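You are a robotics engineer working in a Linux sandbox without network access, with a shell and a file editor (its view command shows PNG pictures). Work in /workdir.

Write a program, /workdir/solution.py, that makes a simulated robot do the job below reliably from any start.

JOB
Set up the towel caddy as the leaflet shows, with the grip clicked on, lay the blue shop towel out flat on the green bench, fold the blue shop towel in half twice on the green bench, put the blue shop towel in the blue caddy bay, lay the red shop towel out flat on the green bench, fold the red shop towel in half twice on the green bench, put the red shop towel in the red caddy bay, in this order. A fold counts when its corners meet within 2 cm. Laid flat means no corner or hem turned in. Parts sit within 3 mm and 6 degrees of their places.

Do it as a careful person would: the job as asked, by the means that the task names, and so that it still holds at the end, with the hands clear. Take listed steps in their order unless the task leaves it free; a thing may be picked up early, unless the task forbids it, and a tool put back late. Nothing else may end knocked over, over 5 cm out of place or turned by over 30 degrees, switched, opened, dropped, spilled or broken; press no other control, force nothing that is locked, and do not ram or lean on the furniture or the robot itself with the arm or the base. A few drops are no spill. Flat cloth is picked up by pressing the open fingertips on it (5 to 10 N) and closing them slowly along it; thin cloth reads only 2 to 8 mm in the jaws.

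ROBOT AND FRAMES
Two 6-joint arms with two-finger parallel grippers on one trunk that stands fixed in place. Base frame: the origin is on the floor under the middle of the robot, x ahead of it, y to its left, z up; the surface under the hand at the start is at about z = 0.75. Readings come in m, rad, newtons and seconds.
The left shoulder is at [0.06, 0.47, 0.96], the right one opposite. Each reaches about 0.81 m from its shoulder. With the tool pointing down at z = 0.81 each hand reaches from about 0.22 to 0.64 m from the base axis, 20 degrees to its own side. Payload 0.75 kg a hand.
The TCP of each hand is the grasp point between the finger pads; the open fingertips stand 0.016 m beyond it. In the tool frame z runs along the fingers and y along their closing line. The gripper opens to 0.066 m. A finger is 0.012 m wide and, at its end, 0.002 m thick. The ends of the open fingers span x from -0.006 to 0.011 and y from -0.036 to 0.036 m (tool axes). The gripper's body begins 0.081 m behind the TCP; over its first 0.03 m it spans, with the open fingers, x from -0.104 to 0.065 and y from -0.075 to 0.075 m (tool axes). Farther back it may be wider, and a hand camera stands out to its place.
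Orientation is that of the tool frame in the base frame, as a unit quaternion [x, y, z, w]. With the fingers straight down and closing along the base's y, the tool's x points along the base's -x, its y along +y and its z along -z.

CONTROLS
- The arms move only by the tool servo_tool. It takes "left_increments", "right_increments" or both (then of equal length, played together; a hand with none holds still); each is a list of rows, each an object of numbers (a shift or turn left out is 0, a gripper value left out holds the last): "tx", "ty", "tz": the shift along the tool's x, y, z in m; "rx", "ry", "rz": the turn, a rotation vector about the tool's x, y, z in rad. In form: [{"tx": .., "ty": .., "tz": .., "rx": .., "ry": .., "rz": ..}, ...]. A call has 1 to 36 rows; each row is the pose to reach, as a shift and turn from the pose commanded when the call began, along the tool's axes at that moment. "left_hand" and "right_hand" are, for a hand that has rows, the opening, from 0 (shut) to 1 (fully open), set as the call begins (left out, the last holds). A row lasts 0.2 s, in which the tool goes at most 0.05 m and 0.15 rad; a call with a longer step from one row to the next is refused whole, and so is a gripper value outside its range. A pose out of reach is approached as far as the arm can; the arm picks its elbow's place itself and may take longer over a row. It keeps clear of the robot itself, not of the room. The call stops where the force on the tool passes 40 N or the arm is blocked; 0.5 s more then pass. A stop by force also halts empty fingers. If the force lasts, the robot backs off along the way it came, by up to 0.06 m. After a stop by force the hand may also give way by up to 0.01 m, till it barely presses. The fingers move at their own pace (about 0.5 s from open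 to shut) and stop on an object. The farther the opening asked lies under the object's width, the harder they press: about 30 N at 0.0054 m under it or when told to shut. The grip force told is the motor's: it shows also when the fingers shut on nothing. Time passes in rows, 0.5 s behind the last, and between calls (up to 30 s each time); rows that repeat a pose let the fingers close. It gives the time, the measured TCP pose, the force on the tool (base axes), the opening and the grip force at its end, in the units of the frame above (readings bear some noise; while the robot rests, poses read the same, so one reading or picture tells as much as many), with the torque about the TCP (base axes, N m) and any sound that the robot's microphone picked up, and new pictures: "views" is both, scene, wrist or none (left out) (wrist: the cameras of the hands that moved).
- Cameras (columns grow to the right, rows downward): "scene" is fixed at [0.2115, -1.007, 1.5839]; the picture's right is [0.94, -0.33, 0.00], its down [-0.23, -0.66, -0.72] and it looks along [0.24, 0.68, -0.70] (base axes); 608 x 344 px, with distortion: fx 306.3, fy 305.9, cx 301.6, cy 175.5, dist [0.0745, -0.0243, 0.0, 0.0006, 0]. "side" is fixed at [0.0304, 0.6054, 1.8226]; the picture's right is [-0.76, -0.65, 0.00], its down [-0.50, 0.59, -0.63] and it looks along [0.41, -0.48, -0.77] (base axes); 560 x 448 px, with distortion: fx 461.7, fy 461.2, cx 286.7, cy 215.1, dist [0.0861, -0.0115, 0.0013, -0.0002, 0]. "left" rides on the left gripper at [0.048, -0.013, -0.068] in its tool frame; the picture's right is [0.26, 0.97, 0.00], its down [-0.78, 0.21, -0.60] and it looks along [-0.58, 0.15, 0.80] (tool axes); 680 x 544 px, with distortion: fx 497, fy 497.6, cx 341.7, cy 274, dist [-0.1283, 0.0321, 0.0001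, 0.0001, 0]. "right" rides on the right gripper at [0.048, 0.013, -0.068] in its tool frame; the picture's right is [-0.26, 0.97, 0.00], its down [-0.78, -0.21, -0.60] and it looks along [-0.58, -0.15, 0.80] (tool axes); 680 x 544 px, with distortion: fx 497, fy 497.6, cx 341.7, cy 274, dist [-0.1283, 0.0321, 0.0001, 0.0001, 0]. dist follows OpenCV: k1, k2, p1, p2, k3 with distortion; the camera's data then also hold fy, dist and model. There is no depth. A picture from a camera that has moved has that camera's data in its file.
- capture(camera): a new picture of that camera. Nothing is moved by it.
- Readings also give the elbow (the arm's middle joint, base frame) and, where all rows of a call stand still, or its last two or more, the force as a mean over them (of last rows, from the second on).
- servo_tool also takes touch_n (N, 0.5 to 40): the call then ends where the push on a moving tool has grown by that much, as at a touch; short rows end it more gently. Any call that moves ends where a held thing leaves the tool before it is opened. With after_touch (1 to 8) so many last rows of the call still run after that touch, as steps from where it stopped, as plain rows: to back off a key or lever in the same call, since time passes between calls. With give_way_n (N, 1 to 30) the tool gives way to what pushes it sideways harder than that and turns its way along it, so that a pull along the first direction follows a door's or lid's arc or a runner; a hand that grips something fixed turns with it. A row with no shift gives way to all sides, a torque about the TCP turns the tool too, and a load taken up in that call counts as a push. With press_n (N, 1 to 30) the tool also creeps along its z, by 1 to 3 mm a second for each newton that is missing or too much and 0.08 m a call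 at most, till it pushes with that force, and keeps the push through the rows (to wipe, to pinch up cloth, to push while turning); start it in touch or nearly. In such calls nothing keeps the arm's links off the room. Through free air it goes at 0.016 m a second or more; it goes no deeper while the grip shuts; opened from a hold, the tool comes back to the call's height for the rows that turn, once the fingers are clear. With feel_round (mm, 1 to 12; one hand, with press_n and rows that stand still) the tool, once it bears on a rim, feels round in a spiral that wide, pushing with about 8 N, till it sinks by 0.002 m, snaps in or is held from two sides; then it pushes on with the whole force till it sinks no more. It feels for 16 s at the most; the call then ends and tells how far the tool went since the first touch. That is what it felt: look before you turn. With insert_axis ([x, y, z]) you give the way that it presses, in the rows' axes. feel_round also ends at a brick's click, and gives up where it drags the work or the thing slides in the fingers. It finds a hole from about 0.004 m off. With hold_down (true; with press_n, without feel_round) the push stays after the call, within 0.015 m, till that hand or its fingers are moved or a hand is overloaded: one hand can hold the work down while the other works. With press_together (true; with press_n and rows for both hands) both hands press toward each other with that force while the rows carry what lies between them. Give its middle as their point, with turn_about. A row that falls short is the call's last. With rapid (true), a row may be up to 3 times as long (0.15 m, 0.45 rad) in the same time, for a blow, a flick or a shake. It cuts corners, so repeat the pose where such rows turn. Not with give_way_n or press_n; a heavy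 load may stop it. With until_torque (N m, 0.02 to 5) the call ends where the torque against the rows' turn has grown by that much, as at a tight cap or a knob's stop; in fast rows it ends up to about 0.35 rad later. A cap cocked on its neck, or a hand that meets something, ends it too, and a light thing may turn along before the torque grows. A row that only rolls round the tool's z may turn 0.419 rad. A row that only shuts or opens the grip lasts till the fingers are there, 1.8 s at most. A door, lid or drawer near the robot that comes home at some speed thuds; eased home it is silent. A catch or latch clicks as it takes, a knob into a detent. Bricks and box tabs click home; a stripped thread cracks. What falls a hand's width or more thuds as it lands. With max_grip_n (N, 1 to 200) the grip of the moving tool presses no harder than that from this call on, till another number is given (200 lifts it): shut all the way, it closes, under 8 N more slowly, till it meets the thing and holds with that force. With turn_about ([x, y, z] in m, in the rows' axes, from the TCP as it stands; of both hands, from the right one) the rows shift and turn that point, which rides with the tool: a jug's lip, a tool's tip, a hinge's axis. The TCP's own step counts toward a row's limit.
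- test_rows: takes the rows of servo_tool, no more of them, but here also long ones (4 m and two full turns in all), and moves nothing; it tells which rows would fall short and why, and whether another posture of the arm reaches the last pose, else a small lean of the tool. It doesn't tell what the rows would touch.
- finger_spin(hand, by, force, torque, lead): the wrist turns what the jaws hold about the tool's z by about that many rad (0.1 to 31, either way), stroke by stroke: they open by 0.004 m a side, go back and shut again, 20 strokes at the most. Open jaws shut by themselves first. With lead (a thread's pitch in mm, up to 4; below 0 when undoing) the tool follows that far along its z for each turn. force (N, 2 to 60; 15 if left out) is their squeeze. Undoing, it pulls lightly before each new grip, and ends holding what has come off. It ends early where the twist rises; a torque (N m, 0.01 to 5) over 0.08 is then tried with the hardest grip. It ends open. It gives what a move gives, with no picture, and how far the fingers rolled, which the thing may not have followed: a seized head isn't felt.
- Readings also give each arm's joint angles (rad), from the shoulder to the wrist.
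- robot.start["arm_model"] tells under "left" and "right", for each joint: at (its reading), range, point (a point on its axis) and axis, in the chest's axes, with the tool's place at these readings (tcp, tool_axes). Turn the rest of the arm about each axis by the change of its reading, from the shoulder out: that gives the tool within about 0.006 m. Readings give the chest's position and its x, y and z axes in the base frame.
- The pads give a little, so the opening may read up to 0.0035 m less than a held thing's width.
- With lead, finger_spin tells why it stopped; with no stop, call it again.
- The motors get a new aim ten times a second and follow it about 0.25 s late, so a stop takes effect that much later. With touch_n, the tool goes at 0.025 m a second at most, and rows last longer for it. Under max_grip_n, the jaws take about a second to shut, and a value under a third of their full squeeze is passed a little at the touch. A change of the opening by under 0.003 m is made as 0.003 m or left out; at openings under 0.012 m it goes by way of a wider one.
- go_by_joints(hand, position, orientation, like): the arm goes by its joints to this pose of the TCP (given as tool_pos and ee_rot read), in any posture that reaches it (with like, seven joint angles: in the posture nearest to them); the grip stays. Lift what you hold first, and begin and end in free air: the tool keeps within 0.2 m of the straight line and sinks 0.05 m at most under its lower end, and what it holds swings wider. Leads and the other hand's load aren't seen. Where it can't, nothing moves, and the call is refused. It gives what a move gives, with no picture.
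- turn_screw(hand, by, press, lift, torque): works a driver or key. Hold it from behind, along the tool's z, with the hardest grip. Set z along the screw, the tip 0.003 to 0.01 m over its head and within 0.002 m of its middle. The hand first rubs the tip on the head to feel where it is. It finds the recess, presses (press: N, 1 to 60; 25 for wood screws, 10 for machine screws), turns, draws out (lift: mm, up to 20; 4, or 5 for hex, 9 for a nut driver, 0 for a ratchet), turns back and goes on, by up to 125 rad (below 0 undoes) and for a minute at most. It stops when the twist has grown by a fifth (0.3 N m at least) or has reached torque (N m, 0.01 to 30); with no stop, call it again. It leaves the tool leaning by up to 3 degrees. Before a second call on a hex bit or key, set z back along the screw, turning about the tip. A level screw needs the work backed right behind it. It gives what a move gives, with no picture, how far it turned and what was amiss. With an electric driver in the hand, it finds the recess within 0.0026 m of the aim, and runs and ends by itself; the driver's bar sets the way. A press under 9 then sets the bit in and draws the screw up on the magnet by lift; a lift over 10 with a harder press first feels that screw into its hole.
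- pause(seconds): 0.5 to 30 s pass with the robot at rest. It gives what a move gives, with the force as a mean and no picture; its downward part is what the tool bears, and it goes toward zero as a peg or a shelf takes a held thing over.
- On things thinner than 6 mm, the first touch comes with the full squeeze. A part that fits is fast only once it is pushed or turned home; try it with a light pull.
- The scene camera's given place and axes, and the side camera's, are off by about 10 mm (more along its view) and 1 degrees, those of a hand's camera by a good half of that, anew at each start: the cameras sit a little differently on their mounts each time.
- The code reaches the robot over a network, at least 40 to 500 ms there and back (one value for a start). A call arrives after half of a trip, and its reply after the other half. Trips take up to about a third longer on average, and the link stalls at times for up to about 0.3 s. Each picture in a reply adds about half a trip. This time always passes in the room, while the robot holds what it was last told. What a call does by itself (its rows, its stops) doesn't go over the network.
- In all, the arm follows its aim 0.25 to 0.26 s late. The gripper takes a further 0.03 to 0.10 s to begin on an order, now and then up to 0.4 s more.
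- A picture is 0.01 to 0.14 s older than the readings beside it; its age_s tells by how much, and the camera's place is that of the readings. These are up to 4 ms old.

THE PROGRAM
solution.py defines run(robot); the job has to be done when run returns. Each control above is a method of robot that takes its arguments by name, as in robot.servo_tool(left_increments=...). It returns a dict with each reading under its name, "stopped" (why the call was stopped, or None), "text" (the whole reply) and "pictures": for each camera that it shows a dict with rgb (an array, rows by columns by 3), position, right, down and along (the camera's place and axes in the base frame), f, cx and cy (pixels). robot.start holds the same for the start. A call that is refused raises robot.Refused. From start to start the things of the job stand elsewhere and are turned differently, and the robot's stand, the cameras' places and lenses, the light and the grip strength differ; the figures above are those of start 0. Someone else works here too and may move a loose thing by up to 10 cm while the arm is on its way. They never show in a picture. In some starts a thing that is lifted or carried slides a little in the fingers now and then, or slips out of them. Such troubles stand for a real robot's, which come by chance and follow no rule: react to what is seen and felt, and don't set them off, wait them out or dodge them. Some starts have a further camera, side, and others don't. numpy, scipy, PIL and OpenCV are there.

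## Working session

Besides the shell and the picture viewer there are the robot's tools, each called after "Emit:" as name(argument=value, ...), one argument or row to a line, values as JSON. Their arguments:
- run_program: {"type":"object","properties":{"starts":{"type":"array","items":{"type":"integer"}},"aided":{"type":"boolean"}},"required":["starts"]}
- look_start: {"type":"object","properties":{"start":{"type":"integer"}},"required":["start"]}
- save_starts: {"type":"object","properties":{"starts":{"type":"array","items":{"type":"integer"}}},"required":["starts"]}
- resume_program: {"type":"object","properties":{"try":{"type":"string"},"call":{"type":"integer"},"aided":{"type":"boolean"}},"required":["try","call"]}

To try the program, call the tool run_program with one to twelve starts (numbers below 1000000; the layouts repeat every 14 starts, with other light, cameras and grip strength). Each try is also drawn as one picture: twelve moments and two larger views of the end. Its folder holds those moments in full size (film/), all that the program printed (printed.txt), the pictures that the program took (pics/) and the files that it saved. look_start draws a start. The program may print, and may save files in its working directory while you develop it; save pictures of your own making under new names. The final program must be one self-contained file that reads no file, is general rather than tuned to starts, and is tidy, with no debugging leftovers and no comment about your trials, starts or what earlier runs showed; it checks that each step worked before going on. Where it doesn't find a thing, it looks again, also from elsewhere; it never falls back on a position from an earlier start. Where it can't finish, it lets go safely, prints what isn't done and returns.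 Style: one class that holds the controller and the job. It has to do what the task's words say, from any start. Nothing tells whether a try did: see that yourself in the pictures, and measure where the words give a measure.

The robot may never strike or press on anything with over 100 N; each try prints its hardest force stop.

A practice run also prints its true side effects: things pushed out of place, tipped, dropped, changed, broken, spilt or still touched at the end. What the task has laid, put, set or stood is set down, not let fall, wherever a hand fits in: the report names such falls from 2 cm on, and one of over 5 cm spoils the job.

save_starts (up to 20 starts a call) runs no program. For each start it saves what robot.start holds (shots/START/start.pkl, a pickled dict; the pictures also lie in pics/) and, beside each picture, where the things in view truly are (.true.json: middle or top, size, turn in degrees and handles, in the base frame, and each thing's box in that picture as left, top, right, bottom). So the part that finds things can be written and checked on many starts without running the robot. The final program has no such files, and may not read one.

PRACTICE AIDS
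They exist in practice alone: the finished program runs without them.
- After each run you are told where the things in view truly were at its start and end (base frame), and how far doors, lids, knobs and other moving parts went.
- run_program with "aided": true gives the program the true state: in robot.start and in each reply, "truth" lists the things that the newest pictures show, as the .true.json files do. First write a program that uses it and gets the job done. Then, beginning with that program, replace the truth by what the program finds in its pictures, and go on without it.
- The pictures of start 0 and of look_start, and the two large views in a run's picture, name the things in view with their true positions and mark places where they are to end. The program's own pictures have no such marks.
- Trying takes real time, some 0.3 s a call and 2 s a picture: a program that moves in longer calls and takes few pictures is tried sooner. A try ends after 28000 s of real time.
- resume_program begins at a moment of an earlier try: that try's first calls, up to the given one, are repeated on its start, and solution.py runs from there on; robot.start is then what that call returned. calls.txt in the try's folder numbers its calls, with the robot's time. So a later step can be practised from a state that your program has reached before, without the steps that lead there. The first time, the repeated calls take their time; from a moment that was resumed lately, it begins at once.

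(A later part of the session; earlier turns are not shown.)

```bash
cd /workdir && cat src/p0_head.py src/p1_init.py src/p2_motion.py
```

```text
"""Sets up the towel caddy, then flattens, folds and stows the two shop towels.

World coordinates are the robot's base frame. The caddy's frame has its origin on the bench
under the caddy's middle, u along the caddy toward the RED bay, v to the left and z up.
A pose is a pair (position, rotation matrix).
"""
import itertools
from types import SimpleNamespace

import cv2
import numpy as np
from scipy import ndimage
from scipy.optimize import least_squares
from scipy.spatial.transform import Rotation

HANDS = ("left", "right")
UP = np.array([0.0, 0.0, 1.0])
BENCH_Z = 0.75
JAW = 0.066                      # full opening
FINGERTIP = np.array([0.0039, 0.0, 0.0155])

# Arm: the six live joints among the seven readings, and how stiffly their motors hold (N m/rad).
JOINTS = [0, 1, 3, 4, 5, 6]
STIFFNESS = np.array([80.0, 135.0, 200.0, 30.0, 60.0, 12.0])
ROW_TIME, ROW_SHIFT, ROW_TURN, MAX_ROWS = 0.2, 0.049, 0.147, 36

# Where the hands wait, and their views of the caddy for calibration: the TCP's offset from the
# caddy's middle (m), then yaw, pitch and roll (degrees).
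PARKED = {"left": (0.27, 0.40, 1.05), "right": (0.27, -0.45, 1.08)}
CADDY_VIEWS = {
    "right": [(0.04, -0.08, 0.21, 85, 12, 10), (0.01, -0.08, 0.22, 70, -5, 35), (-0.09, 0.12, 0.25, 70, -40, -35),
              (-0.18, 0.04, 0.19, 5, 35, 10), (-0.09, 0.23, 0.20, -30, 30, -35), (-0.01, 0.14, 0.19, -55, 0, -35),
              (0.06, -0.03, 0.34, -110, -40, -25), (-0.14, -0.01, 0.24, -105, -35, 40)],
    "left": [(0.03, 0.48, 0.22, -120, 40, 35), (-0.10, 0.46, 0.38, -125, 10, 50), (-0.15, 0.33, 0.29, -120, -25, 40),
             (-0.01, 0.39, 0.19, -60, 40, -50), (-0.13, 0.27, 0.27, 0, -35, -50), (-0.13, 0.38, 0.24, 0, -10, -50)]}

# How far the joints' zeros, the camera's place and turn and the shoulder's place and tilt may be off.
CALIBRATION_SPREAD = [0.015] * 3 + [0.06, 0.04, 0.04] + [0.01] * 3 + [0.015] * 3 + [0.005, 0.005, 0.002] + [0.006] * 2

# The caddy, in its own frame.
CADDY_U, CADDY_V, RIM, FLOOR = 0.206, 0.101, 0.045, 0.006
LABELS = {"red": 0.094, "blue": -0.100}
SPARE_SLOT = (0.190, 0.0, FLOOR)

# Looks at the caddy: the place (u, v), the camera's distance and the hand's yaw and pitch (degrees).
SURVEYS = [[(0.10, 0, 0.30, 0, -5), (-0.04, 0, 0.30, 0, -50), (-0.10, 0, 0.28, 0, -28)],
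           [(0.08, 0, 0.33, 90, -20), (-0.08, 0, 0.33, 90, -20), (0, 0, 0.33, -80, -20), (0.16, 0, 0.25, 0, -15)],
           [(0, 0, 0.36, 0, -30), (-0.1, 0.2, 0.33, 0, -25), (0.12, 0.2, 0.33, 0, -10), (-0.1, -0.17, 0.3, 0, -25),
            (0.1, -0.17, 0.3, 0, -10)]]
STANDING = [0.01, 0.01, 0.0002, 0.002, 0.002, 0.1]      # how far a standing part may be from a guess

# The parts, in the leaflet's order. Each is a plate across the caddy with its origin in the middle of
# its foot: half of its outline (v, z), its thickness and how its edges are rounded. hold is the height
# of the fingertips on it and entry its height over the seat where it first meets the caddy. It goes in
# leaning toward +u or -u, so that one edge catches while it slides in from beside its place.
CLIP = dict(outline=[(0.025, 0), (0.025, 0.040)], thick=0.015, rounded=0.0005, hold=0.029, by_ends=True,
            entry=0.030, notch=0.008, feel=2, push=8)
DIVIDER = SimpleNamespace(
    name="divider", colour="brown", outline=[(0.094, 0), (0.094, 0.039), (0.045, 0.060), (0.030, 0.060), (0.030, 0.072)],
    thick=0.008, rounded=0.0, hold=0.050, by_ends=False, pitch=0.0, seat=(0, 0, FLOOR), pause=0.05, entry=0.039,
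    notch=0.0, lean=0.26, beside=-0.0025, feel=4, push=4, view=(0.0, 0, 0.27, 0, 5))
GRIP = SimpleNamespace(
    name="grip", colour="grey", outline=[(0.042, 0), (0.042, 0.026)], thick=0.020, rounded=0.003, hold=0.010,
    by_ends=False, pitch=0.0, seat=(0, 0, 0.066), pause=0.0, entry=0.012, notch=0.0, lean=-0.26, beside=-0.003,
    feel=4, push=28, view=(0.02, 0, 0.27, 0, 5))
PARTS = [DIVIDER, GRIP,
         SimpleNamespace(name="red clip", colour="red", pitch=0.1, seat=(0.203, 0, 0.015), pause=-0.17, lean=-0.26,
                         beside=-0.003, view=(0.15, 0, 0.22, 0, 0), **CLIP),
         SimpleNamespace(name="blue clip", colour="blue", pitch=-0.3, seat=(-0.203, 0, 0.015), pause=0.0, lean=0.26,
                         beside=0.003, view=(-0.15, 0, 0.22, 170, 0), **CLIP)]


class JobError(Exception):
    """A step could not be finished."""


def turn(vector):
    """Rotation matrix of a rotation vector."""
    return cv2.Rodrigues(np.asarray(vector, float))[0]


def turn_of(matrix):
    """Rotation vector of a rotation matrix."""
    return Rotation.from_matrix(matrix).as_rotvec()


def unit(vector):
    vector = np.asarray(vector, float)
    return vector / (np.linalg.norm(vector, axis=-1, keepdims=True) + 1e-12)


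def wrap(angle):
    return (angle + np.pi) % (2 * np.pi) - np.pi


def heading(angle):
    return np.array([np.cos(angle), np.sin(angle), 0.0])


def bearing(vector):
    return float(np.arctan2(vector[1], vector[0]))


def at(point, height):
    """The point above the bench at this height."""
    return np.array([point[0], point[1], BENCH_Z + height])


def hand_down(yaw, pitch=0.0, roll=0.0):
    """Fingers down, the camera looking toward yaw; pitch leans them ahead, roll to the left."""
    return turn([0, 0, yaw]) @ turn([0, -pitch, 0]) @ turn([roll, 0, 0]) @ np.diag([-1.0, 1.0, -1.0])


def fingertips_at(point, rotation):
    """The tool's pose that puts the fingertips at the point."""
    return np.asarray(point, float) - rotation @ FINGERTIP, rotation


def fingertips_of(pose):
    return pose[0] + pose[1] @ FINGERTIP


def placed(u=0.0, v=0.0, z=0.0):
    return np.array([u, v, z], float), np.eye(3)


def raised(pose, height):
    return pose[0] + height * UP, pose[1]


def compose(a, b):
    return a[0] + a[1] @ b[0], a[1] @ b[1]


def invert(a):
    return -a[1].T @ a[0], a[1].T


def blend(a, b, share):
    return a[0] + share * (b[0] - a[0]), turn(share * turn_of(b[1] @ a[1].T)) @ a[1]


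def nudge(pose, step):
    """The pose shifted and turned in place by a six-vector in the outer frame."""
    return pose[0] + step[:3], turn(step[3:]) @ pose[1]


def gap(a, b):
    """The six-vector that nudges pose a into pose b."""
    return np.r_[b[0] - a[0], turn_of(b[1] @ a[1].T)]


def project(view, camera, points):
    """Pixels of points, for the view's lens at this camera pose."""
    local = (np.reshape(points, (-1, 3)) - camera[0]) @ camera[1]
    x, y = local[:, :2].T / np.maximum(local[:, 2], 1e-3)
    r2 = np.minimum(x * x + y * y, 2.0)
    k1, k2, p1, p2 = view.dist[:4]
    radial = 1 + k1 * r2 + k2 * r2 * r2
    bent = np.c_[x * radial + 2 * p1 * x * y + p2 * (r2 + 2 * x * x),
                 y * radial + p1 * (r2 + 2 * y * y) + 2 * p2 * x * y]
    return bent * view.lens.diagonal()[:2] + view.lens[:2, 2]


def rays(view, pixels):
    """World directions of pixels."""
    flat = cv2.undistortPoints(np.reshape(pixels, (-1, 1, 2)).astype(float), view.lens, view.dist)[:, 0]
    return np.c_[flat, np.ones(len(flat))] @ view.camera[1].T


def on_level(view, pixels, height):
    """Where pixels lie if they are at this height over the bench."""
    way = rays(view, pixels)
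    return view.camera[0] + way * ((BENCH_Z + height - view.camera[0][2]) / way[:, 2:])


def sample(image, pixels):
    """The values of an image or a mask at pixels (a two-dimensional array of them), zero outside."""
    pixels = pixels.astype(np.float32)
    values = cv2.remap(image, pixels[..., 0], pixels[..., 1], cv2.INTER_LINEAR, borderValue=0)
    return values / np.float32(255 if image.ndim == 2 else 1)


def grid(low, high, step, height=0.0):
    """Points over the bench: rows run along x, columns along y."""
    x, y = np.meshgrid(np.arange(low[0], high[0], step), np.arange(low[1], high[1], step), indexing="ij")
    return np.dstack([x, y, np.full_like(x, BENCH_Z + height)])


def pixels_of(view, points):
    """The pixels of a grid of world points; those behind the camera lie far outside."""
    pixels = project(view, view.camera, points).reshape(*points.shape[:-1], 2)
    local = (points - view.camera[0]) @ view.camera[1]
    pixels[np.linalg.norm(local[..., :2], axis=-1) > 1.3 * local[..., 2]] = -100
    return pixels


def chroma(rgb, blur=0.8):
    """Log red/green, log blue/green and brightness."""
    image = cv2.GaussianBlur(rgb.astype(np.float32), (0, 0), blur) + 2
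    return np.log(image[..., 0] / image[..., 1]), np.log(image[..., 2] / image[..., 1]), image.max(2)


def edge(start, end, outward, inside, outside, spacing=0.004):
    """A straight edge of a model, between two kinds of colour."""
    start, end = np.array(start, float), np.array(end, float)
    length = np.linalg.norm(end - start)
    along = np.linspace(0.0015, length - 0.0015, max(3, int(length / spacing)))
    return SimpleNamespace(points=start + along[:, None] * unit(end - start), tangent=unit(end - start),
                           outward=np.array(outward, float), inside=inside, outside=outside)


class TowelJob:
    """The controller of both arms and the job they do."""

    def __init__(self, robot):
        self.robot = robot
        self.state = robot.start
        self.arms = {hand: self.make_arm(hand) for hand in HANDS}
        for hand, arm in self.arms.items():
            picture = robot.start["pictures"][hand]
            arm.command = arm.goal = self.read_pose(hand)
            arm.mount = arm.read_mount = compose(invert(arm.goal), self.read_camera(picture))
            arm.gains = self.white_balance(picture["rgb"])
        self.caddy = None

    # ------------------------------------------------------------------ kinematics

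    def make_arm(self, hand):
        start = self.robot.start
        model = start["arm_model"][hand]
        chest, axes = np.array(start["chest position"]), np.array(start["chest axes"]).T
        limits = np.array(model["range"])[JOINTS]
        tool = Rotation.from_matrix(axes @ np.array(model["tool_axes"]).T).as_matrix()
        return SimpleNamespace(
            home=np.array(model["at"])[JOINTS], low=limits[:, 0], high=limits[:, 1],
            points=chest + np.array(model["point"])[JOINTS] @ axes.T,
            axes=unit(np.array(model["axis"])[JOINTS] @ axes.T),
            tool=(chest + axes @ np.array(model["tcp"]), tool),
            offset=np.zeros(6), base=(np.zeros(3), np.eye(3)), way=np.zeros(6), opening=1.0, lost=True)

    def forward(self, hand, q):
        """The tool's pose and Jacobian at these joint angles."""
        arm = self.arms[hand]
        (shift, rotation), axes, points = arm.base, [], []
        for axis, point, angle in zip(arm.axes, arm.points, q - arm.home):
            axes.append(rotation @ axis)
            points.append(rotation @ point + shift)
            rotation = rotation @ turn(axis * angle)
            shift = points[-1] - rotation @ point
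        pose = compose((shift, rotation), arm.tool)
        axes = np.array(axes)
        return pose, np.vstack([np.cross(axes, pose[0] - np.array(points)).T, axes.T])

    def inverse(self, hand, pose, seed):
        """Joint angles near the seed for this pose, and how far they miss it."""
        q = np.array(seed, float)
        for _ in range(40):
            now, jacobian = self.forward(hand, q)
            miss = gap(now, pose)
            if np.abs(miss).max() < 1e-5:
                break
            step = np.linalg.solve(jacobian.T @ jacobian + 1e-5 * np.eye(6), jacobian.T @ miss)
            q += step * min(1.0, 0.4 / np.abs(step).max())
        return q, np.abs(miss).max()

    def posture(self, hand, pose, margin=0.06):
        """Elbow-up joint angles for this pose, or None where it is not comfortably in reach."""
        arm = self.arms[hand]
        side = np.sign(arm.axes[0][2])
        wrist = pose[0] - 0.2 * pose[1][:, 2] - arm.points[1]
        if np.linalg.norm(wrist) > 0.6 - margin / 8:
            return None
        azimuth = bearing(wrist)
        roll = wrap(azimuth - bearing(turn([0, 0, -np.pi / 2]) @ pose[1][:, 1]))
        q, miss = self.inverse(hand, pose, [side * azimuth, 0.3, 1.6, 0.0, 1.3, side * roll])
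        inside = (q > arm.low + margin).all() and (q < arm.high - margin).all()
        return q if miss < 1e-4 and inside and q[4] > 0.25 else None

    def read_pose(self, hand):
        rotation = Rotation.from_quat(self.state[hand + "_ee_rot"]).as_matrix()
        return compose(self.arms[hand].base, (np.array(self.state[hand + "_tool_pos"]), rotation))

    def joints(self, hand):
        """The true joint angles: the motors' readings plus their calibrated offsets."""
        seed = np.array(self.state[hand + "_joint angles"])[JOINTS]
        return self.inverse(hand, self.read_pose(hand), seed)[0] + self.arms[hand].offset

    def pose(self, hand):
        return self.forward(hand, self.joints(hand))[0]

    def width(self, hand):
        return self.state[hand + "_gripper_width"]

    # ---------------------------------------------------------------------- motion

    @staticmethod
    def lag(q, way):
        """How far each joint rests from its command after moving that way (sag and friction)."""
        upper, fore, tool = np.sin([q[1] + 0.197, q[1] + q[2], q[1] + q[2] + q[4]])
        rising = [-2.8, -13.8 + 8.9 * upper + 13.5 * fore + 4.9 * tool, -1.0, -2.3, -4.6, -2.9]
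        falling = [2.8, 9.5 + 26.4 * upper + 19.2 * fore + 5.1 * tool, 14.5, 2.3, 3.0, 2.9]
        return (np.array(rising) * (1 + way) + np.array(falling) * (1 - way)) / 2000

    def commands(self, hand, path, forces):
        """Poses to command so that the soft arm follows the path and pushes with the forces."""
        arm = self.arms[hand]
        q = anchor = self.joints(hand)
        way, poses = arm.way.copy(), []
        for pose, force in zip(path, forces):
            q, miss = self.inverse(hand, pose, q)
            if miss > 1e-3 or (q < arm.low).any() or (q > arm.high).any():
                raise JobError(f"the {hand} hand cannot reach {np.round(pose[0], 2)}")
            moved = np.abs(q - anchor) > 0.0008
            way[moved], anchor = np.sign(q - anchor)[moved], np.where(moved, q, anchor)
            bend = self.forward(hand, q)[1][:3].T @ force / STIFFNESS
            poses.append(self.forward(hand, q - arm.offset - self.lag(q, way) + bend)[0])
        return poses, way

    def servo(self, commands, grip=None, **options):
        """Plays commanded poses, as many for each hand. Returns why it stopped early, if it did."""
        queue = [{hand: self.arms[hand].command for hand in commands}]
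        for poses in zip(*commands.values()):
            last, row = queue[-1], dict(zip(commands, poses))
            steps = [gap(last[hand], row[hand]) for hand in commands]
            parts = int(max(max(np.linalg.norm(s[:3]) / ROW_SHIFT, np.linalg.norm(s[3:]) / ROW_TURN)
                            for s in steps) / (2.9 if options.get("rapid") else 1)) + 1
            queue += [{hand: blend(last[hand], row[hand], k / parts) for hand in commands}
                      for k in range(1, parts + 1)]
        for first in range(1, len(queue), MAX_ROWS):
            rows, call = queue[first:first + MAX_ROWS], dict(options)
            for hand in commands:
                arm = self.arms[hand]
                shifts = [compose(invert(arm.command), row[hand]) for row in rows]
                call[hand + "_increments"] = [
                    dict(zip(("tx", "ty", "tz", "rx", "ry", "rz"), map(float, (*p, *turn_of(r)))))
                    for p, r in shifts]
                if grip and hand in grip:
                    call[hand + "_hand"] = arm.opening = float(np.clip(grip[hand], 0, 1))
            self.state = self.robot.servo_tool(**call)
            for hand in commands:
                self.arms[hand].command = rows[-1][hand]
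            stopped = self.state["stopped"] or next(
                (news for news in ("out of reach", "commanded pose") if news in self.state["text"]), None)
            if stopped:
                for hand in commands:
                    self.arms[hand].lost = True
                return stopped
        return None

    def jump(self, hand, pose, q=None):
        """Goes by the joints through free air; this also makes the commanded pose known again."""
        arm = self.arms[hand]
        q = self.posture(hand, pose, 0.02) if q is None else q
        if q is None:
            raise JobError(f"the {hand} hand cannot reach {np.round(pose[0], 2)}")
        way = q - self.joints(hand)
        way = np.sign(way) * (np.abs(way) > 0.003)
        motors = q - arm.offset - self.lag(q, way)
        command = self.forward(hand, motors)[0]
        position, rotation = compose(invert(arm.base), command)
        self.state = self.robot.go_by_joints(
            hand=hand, position=position.tolist(), orientation=Rotation.from_matrix(rotation).as_quat().tolist(),
            like=np.insert(motors, 2, 0.0).tolist())
        arm.command, arm.goal, arm.way, arm.lost = command, pose, way, False

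    def try_jump(self, hand, pose):
        """Jumps to the pose if there is a way, and tells whether there was."""
        try:
            self.jump(hand, pose)
        except (JobError, self.robot.Refused):
            return False
        return True

    def follow(self, paths, grip=None, forces=None, **options):
        """Follows one pose a row with each hand. Returns why it stopped early, if it did."""
        commands = {}
        for hand, path in paths.items():
            arm = self.arms[hand]
            if arm.lost:
                self.jump(hand, self.pose(hand), self.joints(hand))
            push = (forces or {}).get(hand, np.zeros(3))
            commands[hand], arm.way = self.commands(hand, path, np.broadcast_to(push, (len(path), 3)))
            arm.goal = path[-1]
        return self.servo(commands, grip, **options)

    def move(self, routes, speed=0.2, rest=0, **options):
        """Eases each hand through its waypoints (poses, or points at the same orientation)."""
        legs = {}
        for hand, route in routes.items():
            legs[hand] = [self.pose(hand)]
            facing = self.arms[hand].goal[1]
            for stop in route if isinstance(route, list) else [route]:
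                facing = stop[1] if isinstance(stop, tuple) else facing
                legs[hand].append(stop if isinstance(stop, tuple) else (np.array(stop, float), facing))
        times = np.max([[max(np.linalg.norm(step[:3]) / speed, np.linalg.norm(step[3:]) / 0.62, 0.01)
                         for step in map(gap, leg[:-1], leg[1:])] for leg in legs.values()], axis=0)
        marks = np.r_[0, np.cumsum(times)]
        count = int(np.ceil(marks[-1] / ROW_TIME)) + 1
        pace = np.minimum(1, np.minimum(np.arange(count) + 0.6, np.arange(count, 0, -1) - 0.4))
        places = np.interp(np.cumsum(pace) / pace.sum() * marks[-1], marks, np.arange(len(marks)))
        paths = {hand: [blend(leg[k], leg[k + 1], place - k)
                        for place in places for k in [min(int(place), len(leg) - 2)]] + [leg[-1]] * rest
                 for hand, leg in legs.items()}
        return self.follow(paths, **options)

    def hold(self, hands, rows=1, **options):
        """Keeps the commanded poses for some rows, as while the fingers move."""
        return self.servo({hand: [self.arms[hand].command] * rows for hand in hands}, **options)
```

```bash
cd /workdir && cat src/p3_vision.py src/p4_calib.py
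```

```text
    # ---------------------------------------------------------------------- vision

    @staticmethod
    def read_camera(picture):
        axes = np.array([picture["right"], picture["down"], picture["along"]]).T
        return np.array(picture["position"]), Rotation.from_matrix(axes).as_matrix()

    @staticmethod
    def white_balance(rgb):
        """Channel gains that give the bench its standard colour and brightness."""
        a, b, light = chroma(rgb, 2)
        bench = (light > 55) & (a > -0.34) & (a < 0.12) & (b > -0.45) & (b < -0.06) & (a + b < -0.22)
        if bench.sum() < 3000:
            return np.ones(3, np.float32)
        gains = np.exp([-0.13 - np.median(a[bench]), 0, -0.25 - np.median(b[bench])])
        return (gains * 120 / np.median(rgb[..., 1][bench])).astype(np.float32)

    @staticmethod
    def classify(rgb):
        """A mask for each kind of colour, and for what may lie beside each colour of part."""
        a, b, light = chroma(rgb)
        lit = light > 30
        masks = dict(red=(a > 0.55) & (a + b > 0.2) & lit, blue=(b > 0.06) & (a < -0.08) & (b - a > 0.2) & (b > -0.35 * a) & lit,
                     wood=(a > 0.1) & (b < -0.33) & (a + b < 0) & lit, light=light > 70,
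                     dark=(light < 62) & (np.abs(a - 0.02) < 0.22) & (np.abs(b + 0.1) < 0.24),
                     green=(a < 0) & (a + b < -0.18) & (b < 0.1) & (light > 18))
        masks["brown"] = (a > 0.33) & (a + b < 0) & ~masks["red"]
        masks["grey"] = ((np.abs(a - 0.03) < 0.17) & (b > -0.36) & (b < 0.14) & (a + b > -0.25) & (light < 125)
                         | (light < 46) & (np.abs(a) < 0.3))
        masks.update({"not " + part.colour: ~masks[part.colour] & ~masks["dark"] for part in PARTS})
        return {kind: mask * np.uint8(255) for kind, mask in masks.items()}

    def make_view(self, hand, picture):
        """A hand camera's picture with its calibrated pose and its colour masks."""
        arm = self.arms[hand]
        tool = compose(arm.base, compose(self.read_camera(picture), invert(arm.read_mount)))
        motors = self.inverse(hand, tool, self.joints(hand) - arm.offset)[0]
        rgb = picture["rgb"] * arm.gains
        lens = np.array([[picture["f"], 0, picture["cx"]], [0, picture.get("fy", picture["f"]), picture["cy"]],
                         [0, 0, 1]])
        dist = np.array(picture.get("dist", [0.0] * 5))
        masks = self.classify(rgb)
        masks["seen"] = 255 - self.finger_shadow(lens, dist, arm.mount, self.width(hand), rgb.shape[:2])
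        return self.update(SimpleNamespace(hand=hand, motors=motors, width=self.width(hand), lens=lens, dist=dist,
                                           rgb=np.clip(cv2.GaussianBlur(rgb, (0, 0), 0.6) + 0.5, 0, 255).astype(np.uint8),
                                           masks=masks))

    @staticmethod
    def finger_shadow(lens, dist, mount, width, shape):
        """The pixels that the hand's own fingers hide."""
        mask = np.zeros(shape, np.uint8)
        for side in (-1, 1):
            outline = [(x, side * (width / 2 + y), z) for z, xs, ys in (
                (0.017, (-0.002, 0.0095), (-0.001, 0.003)), (-0.03, (-0.019, 0.019), (-0.001, 0.024)),
                (-0.055, (-0.028, 0.022), (-0.001, 0.034))) for x in xs for y in ys]
            edges = np.concatenate([np.linspace(a, b, 6) for a, b in itertools.combinations(outline, 2)])
            pixels = project(SimpleNamespace(lens=lens, dist=dist), mount, edges)
            cv2.fillConvexPoly(mask, cv2.convexHull(np.clip(pixels, -3000, 3000).astype(np.int32)), 255)
        return mask

    def look(self, hand):
        return self.make_view(hand, self.robot.capture(camera=hand)["pictures"][hand])

    def vantage(self, hand, target, distance, slant, spin):
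        """A reachable pose whose camera looks at the target, or None.

        slant is the camera's wished offset from above the target, as a share of its height, and spin its
        wished turn; both count from the arm's own direction.
        """
        arm, options = self.arms[hand], []
        toward = bearing(target - arm.points[1])
        for back, yaw in itertools.product(np.arange(0, 1.2, 0.1), np.arange(-3, 3.1, 0.25)):
            along = unit(turn([0, 0, toward]) @ [back - slant[0], -slant[1], -1])
            right = unit(np.cross(heading(toward + yaw), along))
            rotation = np.array([right, np.cross(along, right), along]).T
            options.append((back + 0.25 * abs(yaw - spin),
                            compose((target - distance * along, rotation), invert(arm.mount))))
        for _, pose in sorted(options, key=lambda option: option[0]):
            q = self.posture(hand, pose, 0.15)
            if q is not None and abs(q[5]) < 2.6 and abs(q[3]) < 1.3 and self.clear_of_room(pose):
                return pose
        return None

    @staticmethod
    def clear_of_room(pose):
        """Whether the gripper's body and camera keep off the bench, the leaflet and the side table."""
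        body = pose[0] + np.array(list(itertools.product((-0.105, 0.07), (-0.075, 0.075), (-0.081, -0.14)))) @ pose[1].T
        x, y, z = np.vstack([body, fingertips_of(pose)]).T
        return not ((z[:8] < BENCH_Z + 0.012).any() or (x > 0.8).any() or (y < -0.63).any()
                    or ((x > 0.64 + 0.45 * (z - BENCH_Z)) & (y < -0.15) & (z < 1.04)).any())

    @staticmethod
    def trace(view, camera, line, reach):
        """Seeks a model edge across its projection. Returns its points, their pixels and normals."""
        pixels = project(view, camera, line.points)
        tangent = unit(project(view, camera, line.points + 1e-3 * line.tangent) - pixels)
        normal = tangent[:, ::-1] * [-1, 1]
        normal *= np.sign(((project(view, camera, line.points + 1e-3 * line.outward) - pixels)
                           * normal).sum(1))[:, None]
        steps = np.arange(-reach - 5, reach + 5.1, 0.5)
        across = pixels[:, None] + normal[:, None] * steps[:, None]
        count, rows = len(steps) - 20, np.arange(len(pixels))
        inside, outside = (sample(view.masks[kind], across) for kind in (line.inside, line.outside))
        colour = sample(view.rgb, across)
        contrast = np.linalg.norm(colour[:, 12:12 + count] - colour[:, 8:8 + count], axis=2)
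        fits = np.minimum(np.mean([inside[:, k:k + count] for k in range(1, 7)], 0),
                          np.mean([outside[:, k:k + count] for k in range(14, 20)], 0)) > 0.75
        if line.inside == line.outside:
            fits &= contrast > 6
        best = np.argmax(fits * contrast * (1 - 0.5 * np.abs(steps[10:-10]) / reach), 1)
        found = fits[rows, best] & ((line.points - camera[0]) @ camera[1][:, 2] > 0.03)
        window = colour[rows[:, None], best[:, None] + np.arange(4, 17)]
        window = window - window[:, :2].mean(1, keepdims=True)
        change = window[:, -2:].mean(1, keepdims=True)
        share = np.clip((window * change).sum(2) / ((change * change).sum(2) + 1e-6), 0, 1)
        shift = steps[best + 10] + (6.5 - share.sum(1)) / 2
        return line.points[found], (pixels + normal * shift[:, None])[found], normal[found]

    def fit_model(self, view, thing, model, reaches, spread):
        """Fits a thing's world pose to the edges in a view.

        model gives the edges seen from a point in the thing's frame; spread says how far each of the
        six freedoms (in the thing's frame) may differ from the guess.
        """
        prior = np.diag(1 / np.square(spread))
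        step, camera = np.zeros(6), compose(invert(thing), view.camera)

        def seen_from(step):
            return compose(invert((step[:3], turn(step[3:]))), camera)

        for reach in reaches:
            traced = [self.trace(view, seen_from(step), line, reach) for line in model(seen_from(step)[0])]
            points, pixels, normals = map(np.concatenate, zip(*traced))
            if len(points) < 10:
                return None

            def misses(step):
                return ((project(view, seen_from(step), points) - pixels) * normals).sum(1)

            for scale in np.maximum(reach / np.array([2, 4, 8, 8]), 0.6):
                miss = misses(step)
                slopes = np.array([misses(step + 1e-5 * axis) - miss for axis in np.eye(6)]).T / 1e-5
                weighted = slopes.T / (1 + (miss / scale) ** 2) / max(scale, 1) ** 2
                step = step - np.linalg.solve(weighted @ slopes + prior, weighted @ miss + prior @ step)
        camera, good = seen_from(step), np.abs(misses(step)) < 1.2
        slopes = np.array([((project(view, nudge(camera, 1e-5 * axis), points) - project(view, camera, points))
                            * normals).sum(1)[good] for axis in np.eye(6)]) / 1e-5
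        return SimpleNamespace(pose=compose(thing, (step[:3], turn(step[3:]))), camera=camera, view=view,
                               support=int(good.sum()), traced=len(points), information=slopes @ slopes.T)

    @staticmethod
    def caddy_edges(eye):
        """The floor labels and the caddy's outline against the bench."""
        lines = []
        for colour, middle in LABELS.items():
            for side in (-1, 1):
                u, v = middle + side * 0.025, side * 0.055
                lines.append(edge((u, -0.055, 0.0067), (u, 0.055, 0.0067), (side, 0, 0), colour, "wood"))
                lines.append(edge((middle - 0.025, v, 0.0067), (middle + 0.025, v, 0.0067), (0, side, 0),
                                  colour, "wood", 0.003))
        for side in (-1, 1):
            v, z = side * CADDY_V, RIM * (side * eye[1] < CADDY_V)
            lines.append(edge((-CADDY_U, v, z), (CADDY_U, v, z), (0, side, 1 if z else -1), "wood", "green", 0.006))
            for end in (-1, 1):
                u, z = end * CADDY_U, RIM * (end * eye[0] < CADDY_U)
                lines.append(edge((u, side * 0.035, z), (u, v, z), (end, 0, 1 if z else -1), "wood", "green"))
        return lines

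    @staticmethod
    def part_edges(part, eye, any_colour=False):
        """The part's silhouette, seen from a point in its frame."""
        ring = np.array([(0, v, z) for v, z in part.outline] + [(0, -v, z) for v, z in part.outline[::-1]])
        normals = unit(np.cross(np.roll(ring, -1, 0) - ring, [1, 0, 0]))
        facing = ((eye - ring) * normals).sum(1) > 0
        half, corners, lines = np.array([part.thick / 2, 0, 0]), [], []
        for k, (start, end) in enumerate(zip(ring, np.roll(ring, -1, 0))):
            corners += [(start + side * half, end + side * half, normals[k] + [side, 0, 0]) for side in (-1, 1)
                        if facing[k] != (side * eye[0] > half[0])]
            if facing[k] != facing[k - 1]:
                corners.append((start - half, start + half, normals[k] + normals[k - 1]))
        for start, end, outward in corners:
            along = unit(end - start)
            grazing = unit(np.cross(along, start - eye))
            shift = part.rounded * (grazing * np.sign(grazing @ outward) - outward)
            lines.append(edge(start + shift + part.rounded * along, end + shift - part.rounded * along, outward,
                              *(("seen", "seen") if any_colour else (part.colour, "not " + part.colour)), 0.002))
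        return lines

    @staticmethod
    def finger_edges(width):
        """The outline of the fingers' ends, in the tool frame."""
        lines = []
        for side in (-1, 1):
            front, back = (np.array([x, side * (width / 2 - 0.0002), 0.0154]) for x in (-0.0011, 0.0088))
            heel = back + [0, side * 0.0018, 0]
            lines += [edge(front, back + [0, side * 0.0002, 0.0003], (0, 0, 1), "dark", "light", 0.0008),
                      edge(front, front + [-0.0126, side * 0.0035, -0.035], (-1, 0, 0), "dark", "light", 0.002),
                      edge(heel, heel + [0.004, side * 0.0087, -0.02], (0.3, side * 0.3, 1), "dark", "light", 0.0015)]
        return lines

    # ----------------------------------------------------------------- calibration

    def park(self, hand):
        self.jump(hand, (np.array(PARKED[hand]), hand_down(0.0)))

    @staticmethod
    def search_caddy(view):
        """The rough pose that best matches the caddy's colours, anywhere on the bench."""
        step, points = 0.006, grid((0.0, -0.9), (1.0, 0.7), 0.006, 0.02)
        pixels = pixels_of(view, points)
        maps = {kind: sample(view.masks[kind], pixels) for kind in ("wood", "green", "red", "blue")}
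        maps["tray"] = maps["wood"] - maps["green"]
        x, y = np.mgrid[-44:45, -44:45] * step
        best = (-np.inf,)
        for yaw in np.arange(-3.1, 3.2, 0.07):
            u, v = x * np.cos(yaw) + y * np.sin(yaw), y * np.cos(yaw) - x * np.sin(yaw)
            beyond = np.maximum(np.abs(u) - CADDY_U, np.abs(v) - CADDY_V)
            kernels = {"tray": 2.0 * (beyond < 0) - (beyond < 0.03)}
            kernels.update({colour: 2.0 * (np.abs(u - middle) < 0.025) * (np.abs(v) < 0.055)
                            for colour, middle in LABELS.items()})
            score = sum(cv2.filter2D(maps[kind], -1, kernel) for kind, kernel in kernels.items())
            best = max(best, (float(score.max()), int(score.argmax()), yaw))
        return at(points.reshape(-1, 3)[best[1]], 0), turn([0, 0, best[2]])

    def sight_caddy(self, view, guess, doubt=0.025):
        """The best fit of the caddy's edges near a guessed pose, or None."""
        starts = [compose(guess, (doubt * np.array([u, v, 0]), np.eye(3)))
                  for u, v in ((0, 0), (1, 0), (-1, 0), (0, 1), (0, -1))[:5 if doubt else 1]]
        fits = [self.fit_model(view, start, self.caddy_edges, (30, 16, 8, 4, 3)[0 if doubt else 2:],
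                               [0.03] * 3 + [0.1] * 3) for start in starts]
        return max((fit for fit in fits if fit and fit.support > 70), key=lambda fit: fit.support, default=None)

    def sight_fingers(self, view):
        """The camera's pose in the tool frame, from the fingers' outline. None if that is unclear."""
        fit = self.fit_model(view, view.tool, lambda eye: self.finger_edges(view.width), (80, 50, 30, 16, 8, 4, 3),
                             [0.01] * 3 + [0.02] * 3)
        return fit if fit and fit.support > max(50, 0.85 * fit.traced) else None

    def solve_calibration(self, sights, finger_sights):
        """Joint offsets, camera mounts, shoulder poses and the caddy's place that explain the fits.

        Returns each sight's misfit in standard deviations.
        """
        def whitener(fit, floor):
            covariance = 0.15 * np.linalg.inv(fit.information + np.eye(6)) + np.diag(np.repeat(floor, 3) ** 2)
            return np.linalg.cholesky(np.linalg.inv(covariance)).T

        def misfits(x):
            for arm, own in zip(self.arms.values(), (x[:17], x[17:34])):
                tilt = turn([own[15], own[16], 0])
                arm.offset, arm.mount, arm.lost = own[:6], nudge(arm.read_mount, own[6:12]), True
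                arm.base = (own[12:15] + arm.points[1] - tilt @ arm.points[1], tilt)
            self.caddy = (at(guess[0][:2] + x[34:36], 0), turn([0, 0, bearing(guess[1][:, 0]) + x[36]]))
            rows = []
            for fit, weight in zip(sights + finger_sights, weights):
                arm = self.arms[fit.view.hand]
                camera = arm.mount
                if len(rows) < len(sights):
                    tool = self.forward(fit.view.hand, fit.view.motors + arm.offset)[0]
                    camera = compose(invert(self.caddy), compose(tool, camera))
                rows.append(weight @ gap(fit.camera, camera))
            return np.r_[np.concatenate(rows), x / spread]

        guess = sights[0].pose
        weights = [whitener(fit, (0.0003, 0.001)) for fit in sights]
        weights += [whitener(fit, (0.0002, 0.002)) for fit in finger_sights]
        spread = np.r_[np.tile(CALIBRATION_SPREAD, 2), 0.05, 0.05, 0.2]
        x = least_squares(misfits, np.zeros(37), x_scale=spread, max_nfev=6).x
        x = least_squares(misfits, x, x_scale=spread, loss="soft_l1", f_scale=3, max_nfev=8).x
        return np.sqrt((misfits(x)[:6 * len(sights)].reshape(-1, 6) ** 2).mean(1))

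    def find_caddy(self):
        """Looks over the bench from high up till the caddy shows."""
        for x, y, yaw in ((0.30, -0.38, 0), (0.32, -0.25, -30), (0.36, -0.42, 40), (0.30, -0.15, 30)):
            self.jump("right", (np.array([x, y, 1.08]), hand_down(np.radians(yaw), np.radians(-25))))
            view = self.look("right")
            sight = self.sight_caddy(view, self.search_caddy(view))
            if sight and sight.support > 180:
                return sight
        raise JobError("the caddy is not to be seen")

    def update(self, view):
        """The view with its poses brought up to the present calibration."""
        arm = self.arms[view.hand]
        view.tool = self.forward(view.hand, view.motors + arm.offset)[0]
        view.camera = compose(view.tool, arm.mount)
        return view

    def calibrate(self):
        """Learns where hands and cameras truly are, from many views of the caddy."""
        self.park("left")
        for _ in range(3):
            sights, fingers = [self.find_caddy()], []
            views, self.caddy = [sights[0].view], sights[0].pose
            for hand, rows in CADDY_VIEWS.items():
                for row in rows:
                    if self.try_jump(hand, (at(self.caddy[0], 0) + row[:3], hand_down(*np.radians(row[3:])))):
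                        views.append(self.look(hand))
                        sights += filter(None, [self.sight_caddy(views[-1], self.caddy)])
                        fingers += filter(None, [self.sight_fingers(views[-1])])
                        misfit = self.solve_calibration(sights, fingers)
                        if misfit.max() > 5:
                            sights.pop(int(np.argmax(misfit)))
                            self.solve_calibration(sights, fingers)
                self.park(hand)
            sights = list(filter(None, [self.sight_caddy(self.update(view), self.caddy, 0) for view in views]))
            misfit = self.solve_calibration(sights, fingers)
            hands = [fit.view.hand for fit, miss in zip(sights, misfit) if miss < 3.5]
            self.log("calibration", len(views), [fit.support for fit in sights], len(fingers), misfit)
            if all(hands.count(hand) > 3 and any(fit.view.hand == hand for fit in fingers) for hand in HANDS) \
                    and len(hands) > 0.75 * len(views):
                return
        raise JobError("the hands could not be calibrated")
```

```bash
cd /workdir && cat src/p5_caddy.py
```

```text
    # ----------------------------------------------------------------------- caddy

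    def view_caddy(self, u, v, distance, yaw, pitch):
        """The right hand's view of a place in the caddy's frame, or None where it has no way there."""
        mount = self.arms["right"].mount
        rotation = hand_down(np.radians(yaw), np.radians(pitch)) @ mount[1]
        pose = compose(self.caddy, compose(((u, v, 0.03) - distance * rotation[:, 2], rotation), invert(mount)))
        return self.look("right") if self.clear_of_room(pose) and self.try_jump("right", pose) else None

    def track_caddy(self, view, reaches=(16, 8, 4, 3)):
        """Brings the caddy's place up to date from a view. Tells whether enough of it showed."""
        fit = self.fit_model(view, self.caddy, self.caddy_edges, reaches, [0.003, 0.003, 1e-5, 1e-4, 1e-4, 0.01])
        if not fit or fit.support < max(40, 0.6 * fit.traced):
            return False
        self.caddy = (at(fit.pose[0], 0), turn([0, 0, bearing(fit.pose[1][:, 0])]))
        return True

    def survey(self, places):
        """Views of places in and round the caddy, with the caddy's own place checked first."""
        for _ in range(3):
            views = list(filter(None, (self.view_caddy(*place) for place in places)))
            sights = [sight for view in views for sight in [self.sight_caddy(view, self.caddy, 0)] if sight]
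            sight = max(sights, key=lambda sight: sight.support, default=None)
            if sight and sight.support > 90 and self.track_caddy(sight.view):
                return views
            pose = self.find_caddy().pose
            self.caddy = (at(pose[0], 0), turn([0, 0, bearing(pose[1][:, 0])]))
        raise JobError("the caddy is not to be seen")

    def sight_part(self, part, view, guess, spread, reaches=(24, 12, 6, 4, 3), any_colour=False):
        """The fit of a part near a guessed pose, with the share of its silhouette that was found."""
        fit = self.fit_model(view, guess, lambda eye: self.part_edges(part, eye, any_colour), reaches, spread)
        if fit:
            points = np.concatenate([line.points for line in self.part_edges(part, fit.camera[0])])
            in_sight = sample(view.masks["seen"], project(view, fit.camera, points)[None]).sum()
            fit.share = fit.support / max(in_sight, 0.5 * len(points))
        return fit

    def resight_part(self, part, view, guess, spread, wide):
        """The fit of a part that is most likely still at the guess; it is sought widely only if that fits better."""
        near = self.sight_part(part, view, guess, np.divide(spread, 5), (7, 4, 3))
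        far = self.sight_part(part, view, guess, spread, (wide, wide // 2, 8, 4, 3))
        return far if far and far.share > max(0.55, near.share + 0.25 if near else 0) else near

    @staticmethod
    def colour_on(part, view, pose):
        """How much of the part's top has the part's colour, if it is at this pose; None if that is out of sight."""
        (half, _), (_, height) = part.outline[-2:]
        top = [(u * part.thick, v * half, height - 0.005) for u in (-0.25, 0, 0.25) for v in np.linspace(-0.75, 0.75, 9)]
        pixels = project(view, compose(invert(pose), view.camera), top)[None]
        seen = sample(view.masks["seen"], pixels)
        return (seen * sample(view.masks[part.colour], pixels)).sum() / seen.sum() if seen.mean() > 0.4 else None

    def search_part(self, part, views):
        """Rough poses at which the views show the part standing."""
        step, height, length = 0.002, part.outline[1][1], 2 * part.outline[0][0]
        points = grid((0.16, -0.66), (0.72, 0.1), step, FLOOR + height)
        votes = []
        for view in views:
            pixels = pixels_of(view, points)
            vote = sample(view.masks["seen"], pixels) * (2 * sample(view.masks[part.colour], pixels) - 1)
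            if part.colour in LABELS:
                drop = (view.camera[0][2] - BENCH_Z - FLOOR) / (view.camera[0][2] - points[0, 0, 2])
                behind = (view.camera[0] + drop * (points - view.camera[0]) - self.caddy[0]) @ self.caddy[1]
                vote[(np.abs(behind[..., 0] - LABELS[part.colour]) < 0.028) & (np.abs(behind[..., 1]) < 0.058)
                     & (vote > 0)] = 0.3
            votes.append(vote)
        least = np.min(votes, 0)
        shape = np.where(least < -0.5, -1, np.max(votes, 0)).astype(np.float32)
        x, y = np.mgrid[-55:56, -55:56] * step
        yaws, scores = bearing(self.caddy[1][:, 0]) + np.arange(-15, 15) * np.pi / 30, []
        for yaw in yaws:
            beyond = np.maximum(np.abs(x * np.cos(yaw) + y * np.sin(yaw)) - part.thick / 2,
                                np.abs(y * np.cos(yaw) - x * np.sin(yaw)) - length / 2)
            core, ring = beyond < 0, (beyond > 0.002) & (beyond < 0.01)
            scores.append(cv2.filter2D(shape, -1, core / core.sum() - 0.7 * ring / ring.sum()))
        score, best, poses = np.max(scores, 0), np.argmax(scores, 0), []
        for _ in range(3):
            k = np.unravel_index(score.argmax(), score.shape)
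            inside = (np.abs((points[k] - self.caddy[0]) @ self.caddy[1])[:2] < [CADDY_U, CADDY_V]).all()
            poses.append((at(points[k], FLOOR * inside), turn([0, 0, yaws[best[k]]])))
            score[np.linalg.norm(points - points[k], axis=2) < 0.02] = -1
        return poses

    def find_part(self, part):
        """The pose at which the part stands."""
        for places in SURVEYS:
            views = self.survey(places)
            guesses = self.search_part(part, views)
            if part is DIVIDER:
                guesses.append(compose(self.caddy, placed(*SPARE_SLOT)))
            fits = [self.sight_part(part, view, guess, STANDING) for guess in guesses for view in views]
            self.log(part.name, "find", [fit and round(float(fit.share), 2) for fit in fits])
            fits = [fit for fit in fits if fit and all(
                colour is None or colour > 0.6 for colour in (self.colour_on(part, view, fit.pose) for view in views))]
            best = max(fits, key=lambda fit: fit.share, default=None)
            self.log(part.name, "best", best and self.rel(best.pose))
            if best and best.share > 0.4:
                return best.pose
        raise JobError(f"the {part.name} is not to be seen")

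    @staticmethod
    def grasp_of(part):
        """The tool's pose on the part, in the part's frame."""
        return fingertips_at((0, 0, part.hold), hand_down(0.0 if part.by_ends else np.pi / 2, part.pitch))

    @staticmethod
    def play_of(part):
        """The freedoms in which a held part may lie off its place between the fingers."""
        return np.array([1, 0, 1, 0, 1, 0] if part.by_ends else [0, 1, 1, 1, 0, 0])

    def holds(self, part):
        size = 2 * part.outline[0][0] if part.by_ends else part.thick
        return abs(self.width("right") - size + 0.001) < 0.003

    def pick_part(self, part, pose, fixed):
        """Takes the part and lifts it clear of the caddy's rim. Tells whether it is held.

        fixed says that the part sits in the caddy's slots or on its wall, and so goes with the caddy.
        """
        grasp, inside = self.grasp_of(part), compose(invert(self.caddy), pose)
        self.jump("right", raised(compose(pose, grasp), 0.12))
        self.move({"right": raised(compose(pose, grasp), 0.06)}, grip={"right": 1.0})
        view = self.look("right")
        if fixed:
            if not self.track_caddy(view) and part is DIVIDER:
                return False
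            pose = compose(self.caddy, inside)
        else:
            fit = self.resight_part(part, view, pose, STANDING, 24)
            self.log("hover", fit and (fit.share, fit.support, self.rel(fit.pose)))
            if fit and fit.share > 0.6:
                pose = fit.pose
            elif not fit or fit.share < 0.2 or (self.colour_on(part, view, pose) or 0) < 0.8:
                return False
        goal = compose(pose, grasp)
        self.move({"right": raised(goal, 0.035)}, grip={"right": 1.0 if part.by_ends else (part.thick + 0.016) / JAW})
        self.move({"right": goal}, speed=0.08, rest=1)
        self.hold(["right"], grip={"right": 0.0}, max_grip_n=200)
        self.log("shut", self.width("right"), self.rel(compose(self.pose("right"), invert(grasp))))
        shift = gap(placed(), compose(grasp, compose(invert(self.pose("right")), pose)))
        self.held = compose(invert(grasp), nudge(placed(), shift * self.play_of(part)))
        if self.holds(part):
            self.move({"right": raised(goal, RIM + 0.005)}, speed=0.08)
        return self.holds(part)

    def part_at(self, part, u=0.0, v=0.0, z=0.0, lean=0.0):
        """The tool's pose that has the held part this far off its seat."""
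        offset = (np.add(part.seat, (u, v, z)), turn([0, lean, 0]))
        return compose(compose(self.caddy, offset), invert(self.held))

    @staticmethod
    def hide_part(part, view, pose):
        """Blanks the part out of the view's colour masks."""
        body = [(u * (part.thick / 2 + 0.002), side * (v + 0.002), z + 0.002 * np.sign(z - 0.001))
                for v, z in part.outline for u in (-1, 1) for side in (-1, 1)]
        pixels = np.clip(project(view, compose(invert(pose), view.camera), body), -3000, 3000)
        for mask in view.masks.values():
            cv2.fillConvexPoly(mask, cv2.convexHull(pixels.astype(np.int32)), 0)

    def carry_part(self, part):
        """Brings the held part over its seat, by way of a look at the caddy and at the part in the fingers."""
        u, v, z = compose(invert(self.caddy), compose(self.pose("right"), self.held))[0] - part.seat
        crossing = part.by_ends and (part.pause != 0 or u * part.seat[0] < -0.8 * part.seat[0] ** 2)
        over = max(z, (0.105 if crossing else RIM + 0.012) - part.seat[2], part.entry + 0.02)
        self.move({"right": [self.part_at(part, u, v, over), self.part_at(part, part.pause, 0, over)]}, speed=0.15)
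        view = self.look("right")
        spread = np.where(self.play_of(part), [0.003] * 3 + [0.08] * 3, [0.0001] * 3 + [0.001] * 3)
        fit = self.resight_part(part, view, compose(view.tool, self.held), spread, 48)
        self.log("held", fit and (fit.share, fit.support, fit.traced, gap(placed(), compose(invert(compose(view.tool, self.held)), fit.pose)) * 1000))
        if fit and fit.share > 0.55:
            self.held = compose(invert(view.tool), fit.pose)
        self.hide_part(part, view, compose(view.tool, self.held))
        before = self.caddy
        tracked = self.track_caddy(view)
        self.log("track", tracked, gap(before, self.caddy) * 1000)
        self.move({"right": [self.part_at(part, z=over), self.part_at(part, part.beside, 0, part.entry + 0.018, part.lean)]},
                  speed=0.1)
        self.move({"right": self.part_at(part, part.beside, 0, part.entry + 0.003, part.lean)}, speed=0.025)

    def insert_part(self, part, aside):
        """Feels the held part into its place: it sways across the caddy, slides along it and straightens up.

        Tells whether it went in.
        """
        beside, lean, push = part.beside, part.lean, part.feel
        rim, ledge = part.entry - 0.002, part.entry - part.notch - 0.0006
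        keys = [(0, beside, 0, rim + 0.004, lean, 0), (3, beside, 0, rim, lean, 1)]
        keys += [(5 + 2 * k, beside, sway, rim, lean, 2) for k, sway in enumerate((0.002, -0.002, 0.0013, -0.001, 0))]
        keys += [(15, beside, 0, ledge, lean, push), (21, -beside, 0, ledge, lean, push),
                 (26, -0.5 * beside, 0, ledge - 0.001, 0, push), (27, -0.4 * beside, 0, ledge - 0.001, 0, push),
                 (31, 0, 0, ledge - 0.008, 0, 1), (32, 0, 0, ledge - 0.008, 0, 1)]
        marks, *columns = zip(*keys)
        u, v, z, lean, push = (np.interp(np.arange(1, marks[-1] + 1), marks, column) for column in columns)
        path = [self.part_at(part, *row) for row in zip(u, v + aside, z, lean)]
        for rows in (slice(0, 15), slice(15, None)):
            stopped = self.follow({"right": path[rows]}, forces={"right": np.outer(push[rows], -UP)})
            short = self.pose("right")[0][2] - path[rows][-1][0][2]
            self.log("entered", stopped, short * 1000, self.state["right_contact_force"], self.width("right"))
            if stopped or short > (0.002 if rows.start else 0.004) or not self.holds(part):
                return False
        return True

    def press(self, force):
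        """Pushes straight down with growing force, till something clicks. Tells whether it did."""
        (x, y, _), rotation = self.arms["right"].goal
        for push in range(4, force + 1, 4):
            pose = (np.array([x, y, self.pose("right")[0][2] - 0.001]), rotation)
            stopped = self.follow({"right": [pose] * 2}, forces={"right": -push * UP})
            self.log("press", push, self.rel((fingertips_of(self.pose("right")), self.caddy[1]))[0], self.state["right_contact_force"])
            clicked = "heard" in self.state["text"]
            if stopped or clicked:
                break
        self.follow({"right": [self.pose("right")]})
        return clicked

    def push_home(self, part):
        """Pushes on the part's top with the shut fingers. Tells whether it clicked."""
        top = np.add(part.seat, (0, 0, part.outline[-1][1] + 0.004))
        pose = compose(self.caddy, fingertips_at(top, hand_down(0.0, part.pitch)))
        self.move({"right": at(self.pose("right")[0], top[2] + 0.04)})
        self.move({"right": raised(pose, 0.02)}, grip={"right": 0.0})
        self.move({"right": pose}, speed=0.06)
        return self.press(part.push)

    def fit_part(self, part):
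        """Puts the held part in its place and lets go of it. Tells whether it clicked."""
        for aside in (0.0, 0.0, 0.003, -0.003, 0.006, -0.006):
            self.carry_part(part)
            if not self.holds(part):
                return False
            if self.insert_part(part, aside):
                break
            self.move({"right": self.pose("right")[0] + 0.025 * UP}, speed=0.08)
        else:
            raise JobError(f"the {part.name} does not go into its place")
        self.move({"right": self.part_at(part, 0, aside, 0.005 if part.by_ends else 0.002)}, speed=0.05)
        clicked = not part.by_ends and self.press(part.push)
        self.hold(["right"], grip={"right": 1.0 if part.by_ends else (part.thick + 0.02) / JAW})
        return self.push_home(part) if part.by_ends else clicked

    def check_seat(self, part):
        """Looks at the part's place. Tells whether the part is there, and whether it sits right."""
        self.move({"right": at(self.pose("right")[0], 0.15)}, grip={"right": max(self.arms["right"].opening, 0.1)})
        self.hold(["right"], grip={"right": 1.0})
        view = self.survey([part.view])[0]
        seat = compose(self.caddy, placed(*part.seat))
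        fit = self.sight_part(part, view, seat, [0.0003, 0.002, 0.002, 0.05, 0.005, 0.005], (8, 5, 4), True)
        colour = self.colour_on(part, view, seat) or 0
        off = gap(placed(), compose(invert(seat), fit.pose)) if fit else np.ones(6)
        self.log("seated", part.name, colour, fit and (fit.share, fit.support), off * 1000)
        return colour > 0.25, colour > 0.25 and fit.share > 0.55 and abs(off[2]) < 0.0025 and abs(off[3]) < 0.05

    def install(self, part):
        there = False
        for _ in range(6):
            if there and part is GRIP:
                clicked = self.push_home(part)
            else:
                pose = compose(self.caddy, raised(placed(*part.seat), 0.005)) if there else self.find_part(part)
                parked = np.abs(compose(invert(self.caddy), pose)[0] - SPARE_SLOT).max() < 0.006 and part is DIVIDER
                pose = compose(self.caddy, placed(*SPARE_SLOT)) if parked else pose
                clicked = self.pick_part(part, pose, there or parked) and self.fit_part(part)
                self.hold(["right"], grip={"right": min(1.0, (self.width("right") + 0.012) / JAW)})
            there, right = self.check_seat(part)
            if clicked and there if part is GRIP else right:
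                return
        raise JobError(f"the {part.name} is not in its place")

    def set_up_caddy(self):
        for part in PARTS:
            self.install(part)
            self.mark(part)
```

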